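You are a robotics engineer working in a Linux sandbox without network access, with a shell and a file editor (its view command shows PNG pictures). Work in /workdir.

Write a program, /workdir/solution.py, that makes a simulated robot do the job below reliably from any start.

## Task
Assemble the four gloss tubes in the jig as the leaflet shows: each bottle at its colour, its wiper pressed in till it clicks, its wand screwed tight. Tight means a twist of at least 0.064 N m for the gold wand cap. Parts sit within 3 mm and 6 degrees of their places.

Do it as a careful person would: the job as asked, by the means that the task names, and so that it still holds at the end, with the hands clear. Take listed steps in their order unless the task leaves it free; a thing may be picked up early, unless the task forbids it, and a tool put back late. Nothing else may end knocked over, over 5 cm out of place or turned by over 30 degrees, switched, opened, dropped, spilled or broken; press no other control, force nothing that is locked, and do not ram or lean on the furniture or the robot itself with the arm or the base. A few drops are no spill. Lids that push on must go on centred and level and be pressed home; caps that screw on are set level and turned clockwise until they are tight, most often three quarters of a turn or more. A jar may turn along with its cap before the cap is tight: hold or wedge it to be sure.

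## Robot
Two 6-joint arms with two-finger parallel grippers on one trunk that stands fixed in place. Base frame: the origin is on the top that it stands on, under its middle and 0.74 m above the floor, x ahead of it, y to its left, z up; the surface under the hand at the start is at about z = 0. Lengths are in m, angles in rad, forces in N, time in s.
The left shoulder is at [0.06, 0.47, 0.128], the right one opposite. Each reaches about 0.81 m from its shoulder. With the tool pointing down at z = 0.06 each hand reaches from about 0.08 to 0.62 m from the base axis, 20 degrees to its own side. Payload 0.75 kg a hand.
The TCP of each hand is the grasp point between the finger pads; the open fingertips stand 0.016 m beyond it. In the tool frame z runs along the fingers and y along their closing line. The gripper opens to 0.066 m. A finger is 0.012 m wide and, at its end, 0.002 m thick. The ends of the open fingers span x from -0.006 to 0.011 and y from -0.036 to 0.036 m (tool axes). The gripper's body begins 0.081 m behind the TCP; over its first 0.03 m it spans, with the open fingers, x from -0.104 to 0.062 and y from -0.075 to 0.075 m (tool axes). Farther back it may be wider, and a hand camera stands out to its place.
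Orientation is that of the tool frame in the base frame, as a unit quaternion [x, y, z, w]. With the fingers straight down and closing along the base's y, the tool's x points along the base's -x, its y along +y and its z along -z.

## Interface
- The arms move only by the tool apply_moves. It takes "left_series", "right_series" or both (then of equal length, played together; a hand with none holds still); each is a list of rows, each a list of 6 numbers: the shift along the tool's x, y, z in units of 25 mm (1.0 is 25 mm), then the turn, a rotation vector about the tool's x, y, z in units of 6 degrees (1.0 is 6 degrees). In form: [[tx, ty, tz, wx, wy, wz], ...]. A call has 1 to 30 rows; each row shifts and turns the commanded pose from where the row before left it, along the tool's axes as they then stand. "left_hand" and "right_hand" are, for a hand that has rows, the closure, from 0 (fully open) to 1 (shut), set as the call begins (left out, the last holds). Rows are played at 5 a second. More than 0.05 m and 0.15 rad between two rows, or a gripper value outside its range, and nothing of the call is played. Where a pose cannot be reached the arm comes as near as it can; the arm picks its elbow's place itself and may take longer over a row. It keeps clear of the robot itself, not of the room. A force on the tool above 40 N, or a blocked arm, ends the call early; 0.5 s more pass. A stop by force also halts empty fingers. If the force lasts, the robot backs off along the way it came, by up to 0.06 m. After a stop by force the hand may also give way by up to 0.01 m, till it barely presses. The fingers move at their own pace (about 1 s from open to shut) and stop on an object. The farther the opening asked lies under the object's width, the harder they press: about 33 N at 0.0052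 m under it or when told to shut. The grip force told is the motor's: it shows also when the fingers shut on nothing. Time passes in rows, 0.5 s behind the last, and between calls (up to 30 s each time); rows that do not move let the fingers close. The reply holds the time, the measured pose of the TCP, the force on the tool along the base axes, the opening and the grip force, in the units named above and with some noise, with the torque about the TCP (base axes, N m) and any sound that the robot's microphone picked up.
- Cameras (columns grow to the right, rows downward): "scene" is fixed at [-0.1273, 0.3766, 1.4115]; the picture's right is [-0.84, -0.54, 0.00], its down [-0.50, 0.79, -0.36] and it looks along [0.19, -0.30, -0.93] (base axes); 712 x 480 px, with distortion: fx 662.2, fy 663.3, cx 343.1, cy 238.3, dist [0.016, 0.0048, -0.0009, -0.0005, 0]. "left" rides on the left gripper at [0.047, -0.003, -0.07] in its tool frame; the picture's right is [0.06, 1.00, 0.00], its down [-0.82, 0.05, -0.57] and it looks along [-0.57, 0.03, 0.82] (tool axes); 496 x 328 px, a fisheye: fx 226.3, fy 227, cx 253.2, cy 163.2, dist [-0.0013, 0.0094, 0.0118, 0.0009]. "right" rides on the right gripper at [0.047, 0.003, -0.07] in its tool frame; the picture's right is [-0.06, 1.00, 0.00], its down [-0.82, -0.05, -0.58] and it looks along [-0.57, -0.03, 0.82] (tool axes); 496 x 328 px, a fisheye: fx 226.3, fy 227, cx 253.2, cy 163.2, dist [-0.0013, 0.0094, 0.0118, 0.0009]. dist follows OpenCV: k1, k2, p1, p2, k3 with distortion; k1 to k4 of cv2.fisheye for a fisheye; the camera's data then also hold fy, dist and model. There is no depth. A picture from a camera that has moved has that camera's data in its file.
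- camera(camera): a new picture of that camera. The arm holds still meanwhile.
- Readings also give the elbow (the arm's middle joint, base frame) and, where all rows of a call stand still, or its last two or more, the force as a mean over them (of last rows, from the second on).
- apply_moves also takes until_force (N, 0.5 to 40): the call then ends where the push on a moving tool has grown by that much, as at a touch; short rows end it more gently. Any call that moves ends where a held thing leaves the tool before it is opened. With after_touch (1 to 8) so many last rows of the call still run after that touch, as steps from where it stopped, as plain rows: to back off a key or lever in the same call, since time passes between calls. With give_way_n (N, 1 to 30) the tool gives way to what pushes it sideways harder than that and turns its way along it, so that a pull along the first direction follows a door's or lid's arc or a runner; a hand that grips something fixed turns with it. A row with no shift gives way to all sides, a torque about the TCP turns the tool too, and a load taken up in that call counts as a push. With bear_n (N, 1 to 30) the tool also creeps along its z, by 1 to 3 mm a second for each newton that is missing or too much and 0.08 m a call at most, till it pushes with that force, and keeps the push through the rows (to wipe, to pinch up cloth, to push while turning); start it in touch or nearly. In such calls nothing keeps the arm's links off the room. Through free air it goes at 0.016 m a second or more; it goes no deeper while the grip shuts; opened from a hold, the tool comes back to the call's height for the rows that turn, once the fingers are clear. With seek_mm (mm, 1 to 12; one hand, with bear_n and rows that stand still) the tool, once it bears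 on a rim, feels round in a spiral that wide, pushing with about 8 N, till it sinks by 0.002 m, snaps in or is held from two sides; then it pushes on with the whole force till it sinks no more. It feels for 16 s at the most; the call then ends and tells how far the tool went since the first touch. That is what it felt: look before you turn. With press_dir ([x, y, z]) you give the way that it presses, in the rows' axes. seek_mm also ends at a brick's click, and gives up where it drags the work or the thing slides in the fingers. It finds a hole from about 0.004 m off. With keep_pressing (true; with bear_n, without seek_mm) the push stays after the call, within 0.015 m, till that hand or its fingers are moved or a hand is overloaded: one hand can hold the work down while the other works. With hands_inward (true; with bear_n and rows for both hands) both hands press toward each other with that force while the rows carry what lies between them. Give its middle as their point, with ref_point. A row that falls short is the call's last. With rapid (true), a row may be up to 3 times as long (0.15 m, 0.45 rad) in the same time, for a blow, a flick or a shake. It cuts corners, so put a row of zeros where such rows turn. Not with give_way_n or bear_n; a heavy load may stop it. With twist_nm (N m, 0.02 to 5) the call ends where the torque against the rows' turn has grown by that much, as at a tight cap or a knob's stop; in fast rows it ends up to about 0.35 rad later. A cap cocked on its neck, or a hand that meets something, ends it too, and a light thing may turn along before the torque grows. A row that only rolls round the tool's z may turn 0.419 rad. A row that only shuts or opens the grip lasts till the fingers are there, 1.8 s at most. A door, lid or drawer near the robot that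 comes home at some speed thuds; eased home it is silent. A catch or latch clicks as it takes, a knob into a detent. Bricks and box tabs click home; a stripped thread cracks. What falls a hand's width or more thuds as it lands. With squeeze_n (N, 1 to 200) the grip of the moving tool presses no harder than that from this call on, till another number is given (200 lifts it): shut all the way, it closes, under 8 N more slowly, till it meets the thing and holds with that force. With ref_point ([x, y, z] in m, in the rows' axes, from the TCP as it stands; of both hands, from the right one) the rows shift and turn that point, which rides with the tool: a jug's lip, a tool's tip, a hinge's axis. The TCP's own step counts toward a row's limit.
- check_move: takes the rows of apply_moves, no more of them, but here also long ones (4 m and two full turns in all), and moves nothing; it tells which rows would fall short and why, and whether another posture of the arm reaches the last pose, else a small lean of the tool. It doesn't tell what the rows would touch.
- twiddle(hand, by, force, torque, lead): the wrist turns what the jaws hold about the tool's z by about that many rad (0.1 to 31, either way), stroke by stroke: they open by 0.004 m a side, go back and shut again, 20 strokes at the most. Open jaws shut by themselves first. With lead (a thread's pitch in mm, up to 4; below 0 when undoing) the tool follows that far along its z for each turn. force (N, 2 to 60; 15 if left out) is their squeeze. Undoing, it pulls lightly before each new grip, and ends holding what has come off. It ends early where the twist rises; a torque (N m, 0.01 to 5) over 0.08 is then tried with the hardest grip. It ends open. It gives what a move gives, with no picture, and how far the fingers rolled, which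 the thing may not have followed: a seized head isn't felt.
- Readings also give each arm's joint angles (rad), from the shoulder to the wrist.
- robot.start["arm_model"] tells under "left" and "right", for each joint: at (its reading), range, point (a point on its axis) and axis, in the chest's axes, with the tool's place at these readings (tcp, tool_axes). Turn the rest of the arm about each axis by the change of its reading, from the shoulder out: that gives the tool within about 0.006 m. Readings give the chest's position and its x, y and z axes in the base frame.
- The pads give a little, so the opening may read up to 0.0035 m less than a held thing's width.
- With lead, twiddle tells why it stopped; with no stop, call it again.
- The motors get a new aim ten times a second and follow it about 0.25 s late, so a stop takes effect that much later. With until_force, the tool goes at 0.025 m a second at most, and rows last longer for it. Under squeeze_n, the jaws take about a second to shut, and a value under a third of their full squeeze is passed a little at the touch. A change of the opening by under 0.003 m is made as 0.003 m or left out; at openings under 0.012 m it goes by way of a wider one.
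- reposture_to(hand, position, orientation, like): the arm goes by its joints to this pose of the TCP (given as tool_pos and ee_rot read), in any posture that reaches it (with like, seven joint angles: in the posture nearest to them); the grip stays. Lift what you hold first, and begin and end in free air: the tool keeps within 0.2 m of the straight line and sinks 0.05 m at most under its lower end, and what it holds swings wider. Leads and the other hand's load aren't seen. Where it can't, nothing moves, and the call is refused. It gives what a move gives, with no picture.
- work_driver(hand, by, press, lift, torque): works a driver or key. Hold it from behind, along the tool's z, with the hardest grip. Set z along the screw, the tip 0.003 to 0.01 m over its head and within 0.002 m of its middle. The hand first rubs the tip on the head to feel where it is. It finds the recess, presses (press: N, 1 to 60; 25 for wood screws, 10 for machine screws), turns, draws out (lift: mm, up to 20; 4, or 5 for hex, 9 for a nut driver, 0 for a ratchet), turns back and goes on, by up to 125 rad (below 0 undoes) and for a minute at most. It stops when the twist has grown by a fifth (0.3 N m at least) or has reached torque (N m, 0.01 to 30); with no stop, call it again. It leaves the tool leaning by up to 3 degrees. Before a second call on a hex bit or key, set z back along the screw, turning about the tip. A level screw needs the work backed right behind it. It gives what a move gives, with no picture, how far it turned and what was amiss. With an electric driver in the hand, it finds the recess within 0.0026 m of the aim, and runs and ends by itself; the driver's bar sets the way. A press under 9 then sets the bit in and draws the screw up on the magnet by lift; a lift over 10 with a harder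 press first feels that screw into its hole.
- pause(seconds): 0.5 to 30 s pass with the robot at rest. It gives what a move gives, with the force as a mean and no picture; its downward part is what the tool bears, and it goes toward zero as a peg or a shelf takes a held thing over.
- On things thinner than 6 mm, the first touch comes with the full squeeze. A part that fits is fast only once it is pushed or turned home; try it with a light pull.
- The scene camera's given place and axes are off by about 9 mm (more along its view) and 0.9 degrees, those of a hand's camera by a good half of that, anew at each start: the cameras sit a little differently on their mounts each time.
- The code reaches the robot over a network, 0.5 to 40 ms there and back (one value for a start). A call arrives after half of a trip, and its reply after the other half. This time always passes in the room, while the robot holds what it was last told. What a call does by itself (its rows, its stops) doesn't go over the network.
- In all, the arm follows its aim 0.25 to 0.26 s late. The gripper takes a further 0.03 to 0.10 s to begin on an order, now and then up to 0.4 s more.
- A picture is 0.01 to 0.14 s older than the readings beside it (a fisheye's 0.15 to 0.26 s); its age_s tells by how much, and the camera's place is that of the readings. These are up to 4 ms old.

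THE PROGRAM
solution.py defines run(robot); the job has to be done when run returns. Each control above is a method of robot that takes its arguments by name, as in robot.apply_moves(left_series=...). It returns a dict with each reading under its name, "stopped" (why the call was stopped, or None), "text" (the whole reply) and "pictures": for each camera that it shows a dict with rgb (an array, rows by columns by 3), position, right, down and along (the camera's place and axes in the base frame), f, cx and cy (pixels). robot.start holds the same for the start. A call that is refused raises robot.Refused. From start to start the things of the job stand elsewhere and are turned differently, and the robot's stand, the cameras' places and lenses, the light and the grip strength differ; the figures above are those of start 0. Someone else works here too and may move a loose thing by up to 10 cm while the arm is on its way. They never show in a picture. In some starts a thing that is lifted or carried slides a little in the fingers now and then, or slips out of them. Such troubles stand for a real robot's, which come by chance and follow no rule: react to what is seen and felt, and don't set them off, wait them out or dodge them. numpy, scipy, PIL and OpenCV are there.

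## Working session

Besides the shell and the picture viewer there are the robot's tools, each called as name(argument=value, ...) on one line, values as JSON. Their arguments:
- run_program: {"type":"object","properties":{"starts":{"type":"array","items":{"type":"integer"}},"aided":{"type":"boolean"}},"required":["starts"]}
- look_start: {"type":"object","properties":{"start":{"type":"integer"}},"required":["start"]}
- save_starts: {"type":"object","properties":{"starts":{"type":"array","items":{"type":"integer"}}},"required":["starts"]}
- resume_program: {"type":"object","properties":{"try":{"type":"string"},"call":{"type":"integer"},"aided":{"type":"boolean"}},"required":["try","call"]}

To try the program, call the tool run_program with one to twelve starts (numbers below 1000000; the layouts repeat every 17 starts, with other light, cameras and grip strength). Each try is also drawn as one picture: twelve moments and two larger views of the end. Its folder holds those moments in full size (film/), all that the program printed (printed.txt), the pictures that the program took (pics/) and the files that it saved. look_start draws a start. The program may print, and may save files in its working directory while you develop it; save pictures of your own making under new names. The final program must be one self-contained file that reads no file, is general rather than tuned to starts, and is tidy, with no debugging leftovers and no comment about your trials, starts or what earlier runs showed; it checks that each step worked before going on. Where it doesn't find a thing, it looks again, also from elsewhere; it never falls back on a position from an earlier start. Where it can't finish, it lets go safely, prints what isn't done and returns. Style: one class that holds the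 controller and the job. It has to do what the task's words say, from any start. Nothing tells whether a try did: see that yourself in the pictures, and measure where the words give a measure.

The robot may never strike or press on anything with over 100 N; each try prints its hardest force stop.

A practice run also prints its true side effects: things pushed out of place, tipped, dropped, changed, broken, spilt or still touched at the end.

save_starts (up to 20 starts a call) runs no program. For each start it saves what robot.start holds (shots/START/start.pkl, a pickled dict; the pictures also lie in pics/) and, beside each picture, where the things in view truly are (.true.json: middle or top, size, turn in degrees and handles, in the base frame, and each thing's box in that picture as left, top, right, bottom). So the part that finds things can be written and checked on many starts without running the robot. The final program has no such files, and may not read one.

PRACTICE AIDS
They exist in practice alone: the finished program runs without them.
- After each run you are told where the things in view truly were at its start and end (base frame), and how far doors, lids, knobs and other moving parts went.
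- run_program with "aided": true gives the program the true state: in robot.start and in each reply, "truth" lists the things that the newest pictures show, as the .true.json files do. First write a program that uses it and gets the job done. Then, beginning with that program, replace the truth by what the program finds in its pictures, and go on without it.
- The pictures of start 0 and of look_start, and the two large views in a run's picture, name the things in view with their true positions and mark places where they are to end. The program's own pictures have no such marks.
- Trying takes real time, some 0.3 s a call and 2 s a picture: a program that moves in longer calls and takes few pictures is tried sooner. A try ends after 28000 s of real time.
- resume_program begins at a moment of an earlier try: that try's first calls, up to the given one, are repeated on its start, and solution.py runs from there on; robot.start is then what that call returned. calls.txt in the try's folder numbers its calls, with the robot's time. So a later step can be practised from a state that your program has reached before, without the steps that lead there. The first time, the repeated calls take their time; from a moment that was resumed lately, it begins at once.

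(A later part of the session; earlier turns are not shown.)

```bash
cd /workdir && cat src/50_motion.py
```

```text
# ---------------------------------------------------------------- the job

# The spots that the left hand looks down on to see its half of the mat. The right hand's mirror them.
SURVEY = np.array([(0.36, 0.44), (0.22, 0.47), (0.14, 0.37), (0, 0.36), (0.1, 0.24), (0.3, 0.29), (0.41, 0.21),
                   (0.22, 0.12)])
# The left hand's views of the jig: distance, then slant, bearing and heading in degrees. The right hand's mirror them.
JIG_VIEWS = ((0.27, 0, 0, 0), (0.2, 25, 0, 0), (0.2, 25, 180, 20), (0.23, 30, 90, -90), (0.21, 15, 180, -170),
             (0.24, 48, 60, -100), (0.24, 48, 125, -50))
LIFT = np.array([2.5, 8, 25, 55, 85]) * MM  # heights over a grasp on the way down to it
TIGHT_TWIST = 0.064  # N m
PATIENCE = 8  # setbacks after which a step is given up


def new_thing(kind, T=None, seen=False):
    return Record(kind=kind, pieces=SHAPES[kind], pose=T, seen=seen, doubts=0)


class Setback(Exception):
    """A step did not work; the job looks again and tries anew."""


class GlossTubeJob:
    def __init__(self, robot):
        self.robot = robot
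        self.reading = robot.start
        self.random = np.random.default_rng(0)
        self.arms = {hand: self.new_arm(hand) for hand in SIDE}
        # The furniture and the loose parts; the pose of one that is not `seen` is out of date.
        self.things = [new_thing(kind) for kind in (*FURNITURE, *COLOURS, *["wiper", "wand"] * len(COLOURS))]
        self.jig = self.things[0]
        self.stages = dict.fromkeys(COLOURS, EMPTY)
        self.fixtures = FIXTURES + UNSEEN
        self.clutter = np.zeros((0, 2))  # spots where something lies that is no part of the job
        self.views = []
        self.hints = []  # kinds of things, with spots to look for them
        self.clicks = 0
        self.tries = 0  # how often the present step has failed

    # ------------------------------------------------------------ controller

    def new_arm(self, hand):
        """What is known of an arm: its calibration, its joints' friction, and the pose that it is aimed at."""
        aim, q = self.read_pose(hand), self.joints(hand)
        if aim[2, 2] < -np.cos(2 * DEG):  # an arm that is aimed straight down sags at its shoulder
            q[1] = np.pi - q[2] - q[4]
            aim = forward(hand, q)
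        return Record(offset=np.zeros(6), mount=CAMERA_MOUNT[hand], balance=1, aim=aim, way=np.zeros(6),
                      bias=np.zeros(6), play=np.array([2.5, 9, 5, 2.5, 2.5, 3]) * 1e-3, held=None)

    def read_pose(self, hand):
        return pose(self.reading[hand + "_tool_pos"], Rotation.from_quat(self.reading[hand + "_ee_rot"]).as_matrix())

    def joints(self, hand):
        return inverse(hand, self.read_pose(hand))

    def opening(self, hand):
        return self.reading[hand + "_grip_width"]

    def tool(self, hand):
        """Where the tool truly is."""
        return forward(hand, self.joints(hand) + self.arms[hand].offset)

    def posture(self, hand, T):
        """What the joints read when the tool truly is at T."""
        return inverse(hand, T) - self.arms[hand].offset

    def play(self, hand, aims, **options):
        """Sends aims as rows. Tells whether all of them were played."""
        arm = self.arms[hand]
        for first in range(0, len(aims), 30):
            chain = np.array([arm.aim, *aims[first:first + 30]])
            steps = inv(chain[:-1]) @ chain[1:]
            rows = np.c_[steps[:, :3, 3] / (25 * MM), rotvec(steps[:, :3, :3]) / (6 * DEG)]
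            self.reading = self.robot.apply_moves(**{hand + "_series": rows.tolist()}, **options)
            self.clicks += len(re.findall("heard.*(snap|click)", self.reading["text"]))
            arm.aim = chain[-1]
            if self.reading["stopped"] or "out of reach" in self.reading["text"]:
                arm.aim, arm.way = self.read_pose(hand), np.zeros(6)
                return False
        return True

    def drive(self, hand, commands, **options):
        """Takes the aim through joint commands, in rows as long as they may be."""
        aims, last = [], inverse(hand, self.arms[hand].aim)
        for command in commands:
            for count in itertools.count(1):
                chain = forward(hand, np.linspace(last, command, count + 1))
                steps = inv(chain[:-1]) @ chain[1:]
                if norm(steps[:, :3, 3], axis=1).max() < 0.045 and norm(rotvec(steps[:, :3, :3]), axis=1).max() < 0.147:
                    break
            aims.extend(chain[1:])
            last = command
        return self.play(hand, aims, **options)

    def lag(self, hand, q):
        """How far a command must lead each joint for the joint to reach q, going its present way."""
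        arm = self.arms[hand]
        lead = arm.bias + arm.play * arm.way
        lead[1] += shoulder_load(hand, q) * (0.0014 * arm.way[1] - 0.0012) + 0.002
        return lead

    def follow(self, hand, postures, learn=True, **options):
        """Leads the joints through postures against their friction; free moves teach it more of that friction."""
        arm = self.arms[hand]
        begin = last = self.joints(hand)
        commands = []
        for q in postures:
            moving = np.abs(q - last) > 0.0025
            arm.way = np.where(moving, np.sign(q - last), arm.way)
            last = np.where(moving, q, last)
            commands.append(q + self.lag(hand, q))
        done = self.drive(hand, commands, **options)
        if done and learn:
            miss = np.clip(postures[-1] - self.joints(hand), -0.01, 0.01) * (np.abs(postures[-1] - begin) > 0.005)
            arm.bias += 0.3 * miss
            arm.play = np.maximum(arm.play + 0.1 * miss * arm.way, 0.001)
        return done

    def glide(self, hand, *poses, step=15 * MM, **options):
        """Moves the tool straight from pose to pose."""
        path = np.vstack([between(A, B, step) for A, B in zip([self.tool(hand), *poses], poses)])
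        postures = self.posture(hand, path)
        if joint_room(postures).min() < -0.13:
            raise Setback("a straight move is out of reach")
        return self.follow(hand, postures, **options)

    def miss(self, hand, T, point=PAD):
        """Shift of a point of the tool, and turn, that are still to go to T."""
        now = self.tool(hand)
        return np.r_[spot(T, point) - spot(now, point), rotvec(T[:3, :3] @ now[:3, :3].T)]

    def settle(self, hand, T, point=PAD, slack=(0.7 * MM, 1.2 * MM), tries=4):
        """Brings a point of the tool to its place at T, moving as few joints as will do."""
        arm = self.arms[hand]
        slack = np.array([slack[0], slack[0], slack[1], DEG, DEG, DEG])
        for _ in range(tries):
            error = self.miss(hand, T, point) / slack
            if np.abs(error).max() < 1:
                return
            q, now = self.joints(hand), self.tool(hand)
            near = forward(hand, q + arm.offset + 1e-4 * np.eye(6))
            J = (np.c_[spot(near, point) - spot(now, point), rotvec(near[:, :3, :3] @ now[:3, :3].T)] / slack).T / 1e-4
            subsets = J * grid(*[(0, 1)] * 6)[1:, None, :]
            across = np.swapaxes(subsets, 1, 2)
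            steps = (inv(across @ subsets + 400 * np.eye(6)) @ across) @ error
            doubt = np.where(np.sign(steps) == arm.way, 0.001, 0.002)
            left_over = np.sum((steps @ J.T - error) ** 2, 1) + np.sum((subsets * doubt[:, None]) ** 2, (1, 2))
            step = steps[np.argmin(left_over)]
            turning = (step != 0) & (np.sign(step) != arm.way)
            arm.way = np.where(turning, np.sign(step), arm.way)
            self.drive(hand, [np.where(turning, q + self.lag(hand, q), inverse(hand, arm.aim)) + step])

    def relax(self, hand):
        """Takes the push off the joints, so that the tool stays put while the fingers move."""
        self.arms[hand].way, q = np.zeros(6), self.joints(hand)
        self.drive(hand, [q + self.lag(hand, q)])

    def fingers(self, hand, opening, **options):
        """Opens or shuts the fingers on the spot."""
        self.play(hand, [self.arms[hand].aim], **{hand + "_hand": 1 - opening / FULL_OPENING}, **options)

    def roll(self, hand, angle, advance=0.0):
        """Rolls the hand about the fingers' axis, clockwise as it sees it, while it advances along that axis."""
        shares = np.linspace(0, 1, int(abs(angle) / 0.4) + 2)[1:]
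        return self.play(hand, self.arms[hand].aim @ pose(np.outer(shares * advance, UP), turn(Z, shares * angle)))

    def rest(self):
        self.reading = self.robot.pause(seconds=0.5)

    # ------------------------------------------------------------ planning

    def known(self, *left_out):
        """The pieces and poses of the things whose places are known."""
        return [(thing.pieces, thing.pose) for thing in self.things
                if thing.pose is not None and (thing.seen or thing.kind in FURNITURE)
                and not any(thing is other for other in left_out)]

    def covered(self, points):
        """How far the last survey shows something other than bare mat at points; NaN where it doesn't show them."""
        return plan_of(self.views, points.astype("f4"), ["solid"])["solid"]

    def clearance(self, hand, q, opening, ignore=None, floor=0.0, underway=False):
        """How near the arm comes to anything, up to 40 mm, at each of the postures q.

        When it is under way its load counts too, and the other arm where it stands instead of where it parks.
        """
        arm, other = self.arms[hand], OTHER[hand]
        balls = np.pad(np.vstack([finger_points(width) for width in np.atleast_1d(opening)]), ((0, 0), (0, 1)))
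        if underway and arm.held:
            balls = np.vstack([balls_around(arm.held.pieces, arm.held.grip), balls])
        centres, radii = arm_balls(hand, q + arm.offset, balls)
        radii[len(balls):] += 5 * MM
        gaps = np.minimum(centres[..., 2] - radii - floor, 40 * MM)
        fixtures = self.fixtures + ([] if underway else KEEP_OUT)
        for pieces, T in self.known(ignore) + [([piece], np.eye(4)) for piece in fixtures]:
            ends = np.array([piece.middle + side * piece.half for piece in pieces for side in (-1, 1)])
            away = centres - spot(T, (ends.min(0) + ends.max(0)) / 2)
            within = norm(np.ptp(ends, axis=0)) / 2 + radii + gaps.min(1, keepdims=True)
            near = np.einsum("...i,...i", away, away) < within ** 2
            if near.any():
                gaps[near] = np.minimum(gaps[near], distance(centres[near], pieces, T) - radii[np.nonzero(near)[1]])
        others, sizes = arm_balls(other, self.joints(other) if underway else PARKED[other], [[0, 0, -0.02, 0.04]])
        body = slice(len(balls) - 1, None)
        apart = norm(centres[:, body, None] - others, axis=-1) - radii[body, None] - sizes - 25 * MM
        return np.min([gaps.min(1), apart.min((1, 2)), self_clearance(hand, q + arm.offset) + 20 * MM], 0)

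    def route(self, hand, goal, opening):
        """Postures by which the arm gets to a goal posture, high over the mat and well clear of everything."""
        begin, held = self.joints(hand), self.arms[hand].held
        options = dict(opening=opening, floor=45 * MM, underway=True)
        ends = np.minimum(self.clearance(hand, np.array([begin, goal]), **options) - 2 * MM, 30 * MM)
        lift = np.array([0, -1, 0.3, 0, 0.3, 0])
        routes = [[begin, goal]]
        for amount in (0.1, 0.2, 0.35, 0.5):
            routes += [[begin, (begin + goal) / 2 + amount * lift, goal], [begin, begin + amount * lift, goal],
                       [begin, goal + amount * lift, goal], [begin, begin + amount * lift, goal + amount * lift, goal]]
        for spread in np.linspace(0, 0.55, 400):
            amounts, shares = self.random.uniform(0, 0.5, 2), self.random.uniform(0, 1, 6)
            halfway = begin + shares * (goal - begin) + self.random.normal(0, spread, 6) + amounts.mean() * lift
            routes.append([begin, begin + amounts[0] * lift / 2, halfway, goal + amounts[1] * lift / 2, goal])
        for corners, care in zip(routes, np.linspace(1, 0.2, len(routes))):
            corners = [begin, *(np.clip(q, JOINT_LOW, JOINT_HIGH) for q in corners[1:-1]), goal]
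            path = np.vstack([np.linspace(a, b, int(np.abs(b - a).max() / 0.04) + 2)
                              for a, b in zip(corners, corners[1:])])
            if held and held.kind in COLOURS:  # an open bottle stays about upright
                upright = (forward(hand, path) @ held.grip)[:, 2, 2]
                if upright.min() < min(upright[0], upright[-1]) - 0.3:
                    continue
            gone = np.abs(path[:, None] - [begin, goal]).max(-1)
            needed = np.minimum((ends + care * 0.06 * np.maximum(gone - 0.03, 0)).min(1), care * 30 * MM)
            if np.all(self.clearance(hand, path, **options) >= needed):
                return corners[1:]
        raise Setback("no free way for the %s arm" % hand)

    def travel(self, hand, goal, opening=None):
        """Goes to a posture through free air, easing in; empty fingers may change their opening on the way."""
        options = {} if opening is None else {hand + "_hand": 1 - opening / FULL_OPENING}
        corners = [self.joints(hand)] + self.route(hand, goal, max(self.opening(hand), opening or 0))
        left = np.abs(goal - corners[-2]).max()
        easing = [goal + (corners[-2] - goal) * rest / left for rest in (0.05, 0.012) if left > 1.3 * rest]
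        if not self.follow(hand, corners[1:-1] + easing + [goal], **options):
            raise Setback("the %s arm was stopped on its way" % hand)

    def park(self, hand):
        if np.abs(PARKED[hand] - self.joints(hand)).max() > 0.1:
            self.travel(hand, PARKED[hand])

    def viewpoint(self, hand, target, reach, slant=0.0, bearing=0.0, heading=None):
        """A free posture from which the camera sees a point from about this far, at this slant and bearing."""
        if heading is None:
            headings = np.arctan2(*(target - SHOULDER[hand])[1::-1]) + np.arange(-120, 121, 30) * DEG
        else:
            headings = heading + np.arange(-30, 31, 15) * DEG
        yaw, lean_x, lean_y, scale = grid(headings, *[np.arange(-45, 46, 15) * DEG] * 2, (1, 0.8, 1.25)).T
        lean = rot(np.c_[lean_x, lean_y, 0 * yaw]) @ rot(slant * np.array([-np.sin(bearing), np.cos(bearing), 0]))
        R = lean @ turn(Z, yaw) @ turn(Y, 12 * DEG) @ TOOL_DOWN  # puts the point above the fingers in the picture
        eyes = target + lean[:, :, 2] * reach * scale[:, None]
        q = self.posture(hand, pose(eyes - R @ self.arms[hand].mount[:3, 3], R))
        cost = (4 * np.hypot(lean_x, lean_y) + 3 * np.abs(np.log(scale)) + 0.4 * np.abs(q - self.joints(hand)).max(1)
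                + (0.3 if heading is None else 1.5) * np.abs(yaw - np.mean(headings)))
        order = [i for i in np.argsort(cost) if joint_room(q[i]) > 0][:200]
        if order:
            free = self.clearance(hand, q[order], FULL_OPENING, floor=60 * MM, underway=True) > 20 * MM
            if free.any():
                return q[order[np.argmax(free)]]
        return None

    def before_mat(self, hand, T):
        """A free posture near T in which the camera sees the held part against the bare mat."""
        arm, shifts = self.arms[hand], grid(*[np.arange(-0.12, 0.121, 0.03)] * 2, (0, 0.04))
        eye, things = (T @ arm.mount)[:3, 3], [*self.known(), (self.fixtures, np.eye(4))]
        halo = np.vstack([piece.edges[::5, 0] for piece in arm.held.pieces]) * [2, 2, 1.1]
        rays = unit(place(T @ arm.held.grip, halo) - eye)
        cost = np.array([hidden(there + rays * there[2] / np.maximum(-rays[:, 2:], 0.3), there, things).mean()
                         for there in eye + shifts]) + 2 * norm(shifts, axis=1)
        q = self.posture(hand, pose(shifts) @ T)
        free = (joint_room(q) > 0) & (self.clearance(hand, q, self.opening(hand), underway=True) > 15 * MM)
        return q[np.argmin(cost + 2 * ~free)]

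    def approaches(self, hand, tools, rises, opening, ignore=None, stay=0.1):
        """How awkward it is to come straight down to each of some tool poses; infinite where it can't be done."""
        q = self.posture(hand, raised(tools[:, None], rises))
        room, lean = joint_room(q).min(1), np.arccos(np.clip(-tools[:, 2, 2], -1, 1))
        change = np.abs(q[:, -1] - self.joints(hand)).max(1)
        cost = lean ** 2 + 3 * np.abs(tools[:, 2, 1]) + np.exp(-room / 0.12) + stay * change
        able = (room > 0) & (lean < 75 * DEG) & (np.ptp(q, axis=1).max(1) < 1)
        cost[~able] = np.inf
        if able.any():
            gaps = self.clearance(hand, q[able].reshape(-1, 6), opening, ignore).reshape(-1, len(rises))
            brush = np.maximum(0.5 - gaps.min(1) / MM, 0)  # where there is no other way, a finger may brush a neighbour
            cost[able] += np.where(brush < 4.5, 2 * brush + 5 * np.exp(-gaps[:, 1:].min(1) / (4 * MM)), np.inf)
            tips = place(tools, finger_corners(np.max(opening))[:, 0].reshape(-1, 3))
            low = np.isfinite(cost) & (tips[..., 2].min(1) < 10 * MM)
            if low.any():  # keep the fingertips off whatever else lies on the mat
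                cost[low] += 2 * np.nan_to_num(self.covered(tips[low])).mean(1)
        return Record(cost=cost, tools=tools, tops=q[:, -1])

    def choices(self, hand, kind, T, rises, **options):
        """For each hold of a part at T, the approaches to it from all round its axis."""
        way = HANDLING[kind]
        return [self.approaches(hand, T @ yaws(way.step) @ hold.tool, rises, (hold.opening, hold.width), **options)
                for hold in way.holds]

    def best_grasp(self, hand, kind, takes, leaves=()):
        """The hold and the approach that suit both ends of a move best; after a failure, chance has a say."""
        grasps = []
        for hold, take, leave in itertools.zip_longest(HANDLING[kind].holds, takes, leaves):
            cost = take.cost + hold.cost + self.random.uniform(0, 0.7 * self.tries, len(take.cost))
            if leave:
                cost += np.min(leave.cost + 0.1 * np.abs(take.tops[:, None] - leave.tops).max(-1), 1)
            i = np.argmin(cost)
            grasps.append(Record(cost=cost[i], hand=hand, hold=hold, tool=take.tools[i], top=take.tops[i],
                                 leaves=leaves))
        return min(grasps, key=lambda grasp: grasp.cost)

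    def sidestep(self, hand, tool, rises, opening, ignore):
        """A small shift that gives the fingers more room on their way down to a pose."""
        shifts = np.vstack([0 * UP, 7 * MM * yaws(45)[:, :3, 0]])
        q = self.posture(hand, raised((pose(shifts) @ tool)[:, None], rises))
        gaps = self.clearance(hand, q.reshape(-1, 6), opening, ignore).reshape(len(shifts), -1).min(1)
        worth = np.minimum(gaps, 8 * MM) - 0.3 * norm(shifts, axis=1) - (joint_room(q).min(1) < -0.05)
        return pose(shifts[np.argmax(worth)])

    def free_spots(self, near):
        """Some spots of bare mat with room around them, the nearest to a point first."""
        spots = grid(np.arange(0.14, 0.43, 0.02), np.arange(-0.38, 0.39, 0.02), [0])
        disc = grid(*[np.arange(-0.048, 0.05, 0.008)] * 2, [0])
        clutter = self.covered(spots[:, None] + disc[norm(disc, axis=1) < 0.05])
        room = np.min([distance(spots, pieces, T) for pieces, T in self.known()], 0)
        room = np.minimum(room, distance(spots, FIXTURES, np.eye(4)) - 0.06)
        cost = norm(spots - near, axis=1) - 2 * np.minimum(room, 0.1) + 4 * np.nan_to_num(clutter, nan=1).mean(1)
        chosen = []
        for i in np.argsort(cost):
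            if room[i] > 0.055 and all(norm(spots[i] - other) > 0.08 for other in chosen):
                chosen.append(spots[i])
        return chosen[:8]

    def resting_places(self, kind, near, stances=None):
        """Poses in which a part can be set down on the mat, to be taken again."""
        ways, places = resting(kind), []
        if stances is None:
            stances = [*ways[0][::15], *([] if kind == "wand" else ways[1][::len(ways[1]) // 3])]
        for free, stance in itertools.product(self.free_spots(near), stances):
            balls = balls_around(SHAPES[kind], stance)
            offset = free - (balls[:, :3].min(0) + balls[:, :3].max(0)) * [0.5, 0.5, 0]
            if min((distance(balls[:, :3] + offset, *thing) - balls[:, 3]).min() for thing in self.known()) > 15 * MM:
                places.append(pose(offset) @ stance)
        return places
```

```bash
cd /workdir && cat src/60_seeing.py
```

```text
    # ------------------------------------------------------------ seeing

    def look(self, hand):
        """Takes a picture with a hand's camera, once the hand has come to rest."""
        self.rest()
        view = Record(hand=hand, joints=self.joints(hand), opening=self.opening(hand),
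                      lens=self.robot.camera(camera=hand)["pictures"][hand])
        self.develop(view)
        return view

    def develop(self, view):
        arm = self.arms[view.hand]
        view.tool = forward(view.hand, view.joints + arm.offset)
        vars(view).update(picture_of(view.lens, arm.balance), pose=view.tool @ arm.mount)
        view.clear = clear_pixels(view, arm.mount, view.opening)

    def tour(self, hand, stations):
        """Takes pictures from those viewpoints that the hand can get to."""
        self.park(OTHER[hand])
        views = []
        for station in stations:
            goal = self.viewpoint(hand, *station)
            if goal is not None:
                with contextlib.suppress(Setback):
                    self.travel(hand, goal, None if self.arms[hand].held else FULL_OPENING)
                    views.append(self.look(hand))
        return views

    def survey(self, hand, scatter=0.0):
        """Pictures of a hand's half of the mat."""
        targets = SURVEY * [1, SIDE[hand]] + self.random.uniform(-scatter, scatter, SURVEY.shape)
        return self.tour(hand, [(np.r_[target, 0], 0.29) for target in targets])

    def calibrate(self, scatter):
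        """Surveys the mat, and finds from the fingers and the jig where the hands and their cameras truly are."""
        views, mounts = [], {}
        for hand, arm in self.arms.items():
            own = self.survey(hand, scatter)
            if len(own) < 4:
                raise Setback("the %s hand can't get to its viewpoints" % hand)
            mounts[hand] = fit_mount(hand, own)
            arm.mount, arm.balance = mounts[hand].pose, MAT_COLOUR / mat_colour([view.lens for view in own])
            for view in own:
                self.develop(view)
            views += own
        sightings = list(filter(None, (sight_jig(view, [0.27, 0], (0.22, 0.25)) for view in views)))
        if not sightings:
            raise Setback("the jig is not in sight")
        jig = levelled(max(sightings, key=lambda seen: seen.worth).pose)
        for hand in reversed(SIDE):
            side = SIDE[hand]
            target = spot(jig, [0, 0.03 * side, 0.034])
            own = self.tour(hand, [(target, reach, slant * DEG, side * bearing * DEG, side * heading * DEG)
                                   for reach, slant, bearing, heading in JIG_VIEWS])
            sightings += filter(None, (sight_jig(view, jig[:3, 3], (0.14, 0.14)) for view in own))
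            views += own
        arms, jig, agreeing = adjust(sightings, mounts)
        if min(agreeing.values()) < 4 or sum(agreeing.values()) < 0.7 * len(sightings):
            raise Setback("the pictures of the jig don't agree")
        for hand, arm in self.arms.items():
            arm.offset, arm.mount = arms[hand]
        for view in views:
            self.develop(view)
        self.views, self.jig.pose, self.jig.seen = views, jig, True

    def search(self, views, thing, area):
        """Places where something like a thing shows within an area, the most convincing first."""
        large, places = thing.kind in FURNITURE, []
        furniture = [other for other in self.things if other.seen and other.kind in FURNITURE]
        others = [(other.pieces, other.pose) for other in furniture]
        levels = [(0, area)]
        for other in [] if large else furniture:
            half = np.abs(other.pose[:2, :2]) @ other.pieces[0].half[:2] + 10 * MM
            corners = np.clip(other.pose[:2, 3] + [-half, half], *area)
            if np.ptp(corners, axis=0).min() > 0:
                levels += [(level * MM, corners) for level in LEVELS.get(other.kind, ())]
        cell = (6 if large else 2 if thing.kind == "wiper" else 2.5) * MM
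        spread = leeway(10, 10, 1, 0.5, 0.5, 5) if large else leeway(4, 4, 2, 5, 5, 10)
        for (level, corners), stances in itertools.product(levels, resting(thing.kind)):
            stances = raised(stances, level)
            if min(spot(stances[0], piece.middle)[2] for piece in thing.pieces) < 0:
                continue
            count, extent = 4 if level or thing.kind in COLOURS else 10, np.ptp(corners, axis=0) / 2
            for score, T in sweep(views, TEMPLATES[thing.kind], stances, corners.mean(0), extent, cell, count):
                centre, best = middle(thing.kind, T), best_views(views, thing.pieces, T, others)
                if best and rests_on(centre, level, others):
                    found = best_fit(best, thing.pieces, look_alikes(thing.kind, T), spread, thing.pieces[0].middle,
                                     reaches=(10, 7, 5, 3, 2) if large else (4, 3, 2), others=others, sway=1)
                    worth = found.share ** 2 * np.sqrt(score)
                    places.append(Record(pose=supported(thing.kind, found.pose, T), worth=worth))
        return sorted(places, key=lambda found: -found.worth)

    def rummage(self, views, thing, area):
        """Places where a part that has a colour of its own shows, propped up at whatever angle."""
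        main, others, spread = thing.pieces[0], self.known(), leeway(6, 6, 8, 15, 15, 15)
        spots = [blob for blob in blobs(views, main.cue, area)
                 if min(distance(blob[1], *other) for other in others) > 4 * MM]
        for amount, centre in spots[:3]:
            best = best_views(views, thing.pieces, pose(centre - main.middle), others)
            if len(best) > 1:
                fits = [fit(best[:3], thing.pieces, T, spread, pose(centre), (8, 5, 3), others, 1)
                        for T in pose(centre) @ tumbled(thing.kind)]
                rough = max(fits, key=lambda found: found.shown * (found.share - 1 / 3))
                found = fit(best, thing.pieces, rough.pose, spread, pose(centre), (5, 3, 2, 2), others, 1)
                if found.share ** 2 * amount > 0.28:
                    yield Record(pose=found.pose, worth=found.share ** 2 * amount / 2)

    def missing(self, kind):
        return [thing for thing in self.things if thing.kind == kind and not thing.seen]

    def candidates(self, views, kind, area):
        """Places where a missing thing of a kind may be, for as long as one is missing."""
        searches = [self.search, self.rummage] if kind in ("wand", *COLOURS) else [self.search]
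        for found in (found for search in searches for found in search(views, self.missing(kind)[0], area)):
            centre = middle(kind, found.pose)
            taken = any(distance(centre, other.pieces, other.pose) < 3 * MM for other in self.things if other.seen)
            if found.worth > 0.03 and not taken:
                yield found, centre
            if not self.missing(kind):
                return

    def take_stock(self, views, area=AREA):
        """Searches an area for all things whose places aren't known. Gives the spots that would bear a closer look."""
        doubtful = []
        for kind in filter(self.missing, SHAPES):
            spots = []
            for found, centre in self.candidates(views, kind, area):
                least = 0.17 if kind == "wiper" else 0.14 if kind == "wand" or found.pose[2, 2] < 0.7 else 0.055
                cluttered = norm(self.clutter - centre[:2], axis=1).min(initial=1) < 6 * MM
                if found.worth > (0.3 if cluttered else least * 0.85 ** min(self.tries, 3)):
                    thing = min(self.missing(kind),
                                key=lambda thing: 1 if thing.pose is None else norm(thing.pose[:3, 3] - centre))
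                    thing.pose, thing.seen = found.pose, True
                elif kind not in FURNITURE and not cluttered and all(norm(centre - other) > 0.08 for other in spots):
                    spots.append(centre)
            doubtful += [(kind, centre) for centre in spots[:3]]
        return doubtful

    def note_clutter(self):
        """Once all the job's things are known, whatever else shows on the mat is not to be taken for one of them."""
        if all(thing.seen for thing in self.things) and not len(self.clutter):
            spots = grid(*(np.arange(*ends, 4 * MM) for ends in AREA.T), [4 * MM])
            spots = spots[self.covered(spots) > 0.6]
            self.clutter = spots[np.min([distance(spots, *thing) for thing in self.known()], 0) > 40 * MM, :2]

    def look_everywhere(self):
        self.views = [view for hand in SIDE for view in self.survey(hand, 0.03)]
        self.hints += self.take_stock(self.views)

    def follow_hints(self):
        """Takes a closer look at the spots where something has gone missing or was seen in doubt."""
        while self.hints:
            kind, centre = self.hints.pop(0)
            hand = min(SIDE, key=lambda hand: norm(centre - SHOULDER[hand]) + 0.3 * bool(self.arms[hand].held))
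            bearings = (np.arange(0, 360, 90) + self.random.uniform(0, 90)) * DEG
            for colour, stage in self.stages.items():  # it may have fallen into a tube
                neck = spot(self.foot(colour), NECK_TOP * UP)
                if self.missing(kind) and next_part(colour, stage) == kind and norm((neck - centre)[:2]) < 40 * MM:
                    for view in self.tour(hand, [(neck, 0.14, 20 * DEG, bearings[0])]):
                        self.find_in_tube(view, colour, self.see_tube(view, colour))
            if self.missing(kind):
                views = self.tour(hand, [(centre * [1, 1, 0] + 0.05 * turn(Z, way)[:, 0], 0.24, 10 * DEG, way)
                                         for way in bearings])
                self.views = self.views[-32:] + views
                self.take_stock(views, centre[:2] + np.array([[-0.15], [0.15]]))

    def lose(self, thing, trouble="is not where it was"):
        thing.seen = False
        thing.doubts += 1
        self.hints.append((thing.kind, middle(thing.kind, thing.pose)))
        raise Setback("the %s %s" % (NAMES[thing.kind], trouble))

    def in_view(self, view, *left_out):
        """What may hide a thing in a view."""
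        held = self.arms[view.hand].held
        return self.known(*left_out) + ([(held.pieces, view.tool @ held.grip)] if held else [])

    def see_again(self, view, thing, shifts=(-5 * MM, 0, 5 * MM)):
        """Measures a thing's place anew in a close view. Tells False if the view shows that it isn't there."""
        lying = abs(thing.pose[2, 2]) < 0.7
        spread = leeway(4, 4, 1.2, 2.5, 2.5, 6) if lying else leeway(4, 4, 0.7, 0.5, 0.5, 6)
        if norm(view.pose[:3, 3] - thing.pose[:3, 3]) < 0.13 and thing.kind != "wand":
            spread[2] *= 3  # from this near, its size tells how far it is, but for a cap's mirroring rim
        guesses = [shift @ T for T in look_alikes(thing.kind, thing.pose) for shift in pose(grid(shifts, shifts, [0]))]
        found = best_fit([view], thing.pieces, guesses, spread, thing.pieces[0].middle,
                         reaches=(8, 5, 3, 2, 2), others=self.in_view(view, thing))
        if found.shown < 20:
            return True
        there = found.share > {"wiper": 0.42, "wand": 0.54}.get(thing.kind, 0.33) * 0.9 ** min(thing.doubts, 2)
        if there:
            thing.pose = found.pose
        return there

    def see_surroundings(self, view, thing):
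        """Measures anew the things around a part that is to be taken, so that the fingers can keep clear of them."""
        centre = middle(thing.kind, thing.pose)
        for other in self.things:
            if other.seen and other is not thing and distance(centre, other.pieces, other.pose) < 50 * MM:
                if other.kind in FURNITURE:
                    found = fit([view], other.pieces, other.pose, leeway(4, 4, 0.3, 0.1, 0.1, 1),
                                pose(centre), (8, 5, 3, 2), self.in_view(view, other))
                    other.pose = found.pose if found.share > 0.4 else other.pose
                else:
                    self.see_again(view, other, (0,))

    def see_in_hand(self, view, before_mat=False):
        """Measures how a part sits in the fingers. Tells False if it seems to have turned but doesn't show clearly."""
        held = self.arms[view.hand].held
        self.feel_held(view.hand)
        if held.kind == "wiper":  # too dim in the hand's shadow; it stays as it was taken
            return True
        frame, spread = view.tool @ pose(held.hold.point), leeway(2, 0.7, 2, 1, 2, 1.5)
        slides = grid((0, -6, 6), [0], (0, -6, 6), [0], (0, -9, 9, -18, 18, -27, 27), [0]) * MM_DEG
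        fits = [fit([view], held.pieces, T, spread, frame, (7, 5, 3, 2, 2))
                for T in nudged(view.tool @ held.grip, frame, slides)]
        found = max(fits, key=lambda found: found.shown * (found.share - 1 / 3 + 0.08 * (found is fits[0])))
        if found.share > (0.55 if held.kind in COLOURS else 0.4 if before_mat else 0.6):
            held.grip = inv(view.tool) @ fit([view], held.pieces, found.pose, spread, frame, (3, 2)).pose
            return True
        return found.pose[:3, 2] @ (view.tool @ held.grip)[:3, 2] > np.cos(5 * DEG)

    def see_tube(self, view, colour):
        """Measures the jig and one of its tubes in a close view. Gives the pose of that tube's foot."""
        guesses = pose(grid((0, -7 * MM, 7 * MM), (0, -7 * MM, 7 * MM), [0])) @ levelled(self.jig.pose)
        point, others = POCKETS[colour] + 24 * MM * UP, self.in_view(view, self.jig)
        near = best_fit([view], self.jig.pieces, guesses[:1], leeway(2, 2, 1.5, 0.5, 0.5, 1), point, others=others)
        found = best_fit([view], self.jig.pieces, guesses, leeway(6, 6, 1.5, 0.5, 0.5, 2), point, others=others,
                         reaches=(10, 7, 5, 3, 2, 2))
        if found.share < near.share + 10 / (near.shown + 5):  # too little shows to tell that it stands elsewhere
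            found = near
        if found.share < 0.42 * 0.8 ** self.tries - 8 / (found.shown + 5):
            self.lose(self.jig)
        self.jig.pose = found.pose
        foot, pieces = self.foot(colour), assembled(parts_of(colour, self.stages[colour]))
        if pieces:
            spread = leeway(0.5, 0.5, 0.2, 0.4, 0.4, 1)
            foot = fit([view], pieces, foot, spread, None, (3, 2, 2), self.in_view(view)).pose
        return foot

    def seated(self, view, colour, foot, stage):
        """Whether the part that a tube gets at a stage shows in its place."""
        kind, height = parts_of(colour, stage)[-1]
        spread = leeway(1, 1, 1.5, 1.5, 1.5, 2)
        found = fit([view], SHAPES[kind], raised(foot, height), spread, None, (4, 3, 2), self.in_view(view))
        return found.share > 0.3

    def cap_is_down(self, view, colour):
        """Whether a tube's cap shows at the end of its thread rather than at the beginning."""
        foot, heights = self.see_tube(view, colour), [seat_height(colour, stage) for stage in (TIGHT, WAND_IN)]
        found = best_fit([view], SHAPES["wand"], raised(foot, heights), leeway(0.7, 0.7, 4, 1, 1, 1), CAP_TOP * UP,
                         reaches=(4, 3, 2), others=self.in_view(view))
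        return found.share > 0.3 and found.pose[2, 3] - foot[2, 3] < np.mean(heights)

    def see_wiper(self, view, foot):
        """How a wiper sits in a bottle's neck: straight, unless it clearly looks cocked."""
        others, spread = self.in_view(view), leeway(1.2, 1.2, 1, 6, 6, 6)
        fits = [fit([view], SHAPES["wiper"], T, spread, pose(middle("wiper", T)), (4, 3, 2), others)
                for tilt in (0, 28, 48, 70, 95) for T in foot @ wiper_in_neck(tilt)]
        return max(fits, key=lambda found: found.share + 0.06 * (found is fits[0]))

    def bare(self, view, colour, foot):
        """Whether the coloured rim of a bottle's neck shows all round."""
        rim = place(foot, 7 * MM * yaws(15)[:, :3, 0] + NECK_TOP * UP)
        return np.percentile(sample(view.cues[CUES.index(colour)], project(view, rim)), 25) > 0.3

    def find_in_tube(self, view, colour, foot):
        """Looks for a missing part in the tube that needs it, and moves the tube on a stage if it is in its place."""
        stage = self.stages[colour]
        part = self.missing(next_part(colour, stage))[-1]
        if part.kind == "wiper":
            found = self.see_wiper(view, foot)
            there = found.share > 0.65 or not self.bare(view, colour, foot)
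            if there and found.pose[2, 2] < np.cos(15 * DEG):
                part.pose, part.seen, there = found.pose, True, False
        else:
            there = self.seated(view, colour, foot, stage + 1)
        if there:
            self.things = [thing for thing in self.things if thing is not part]
            self.set_stage(colour, stage + 1)
        return there

    def check_tube(self, view, colour):
        """Makes sure that the part last put into a tube is in its place. Gives the pose of the tube's foot."""
        foot, stage = self.see_tube(view, colour), self.stages[colour] - 1
        if next_part(colour, stage):
            part = new_thing(next_part(colour, stage), foot)
            self.things.append(part)
            self.set_stage(colour, stage)
            if not self.find_in_tube(view, colour, foot):
                self.lose(part, "doesn't show straight in the %s tube" % colour)
        return foot

    def feel_held(self, hand):
        """Makes sure that the fingers still hold their part."""
        arm = self.arms[hand]
        if self.opening(hand) < 0.4 * arm.held.hold.width:
            part, arm.held = arm.held, None
            part.pose = self.tool(hand) @ part.grip
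            self.things.append(part)
            self.lose(part)
```

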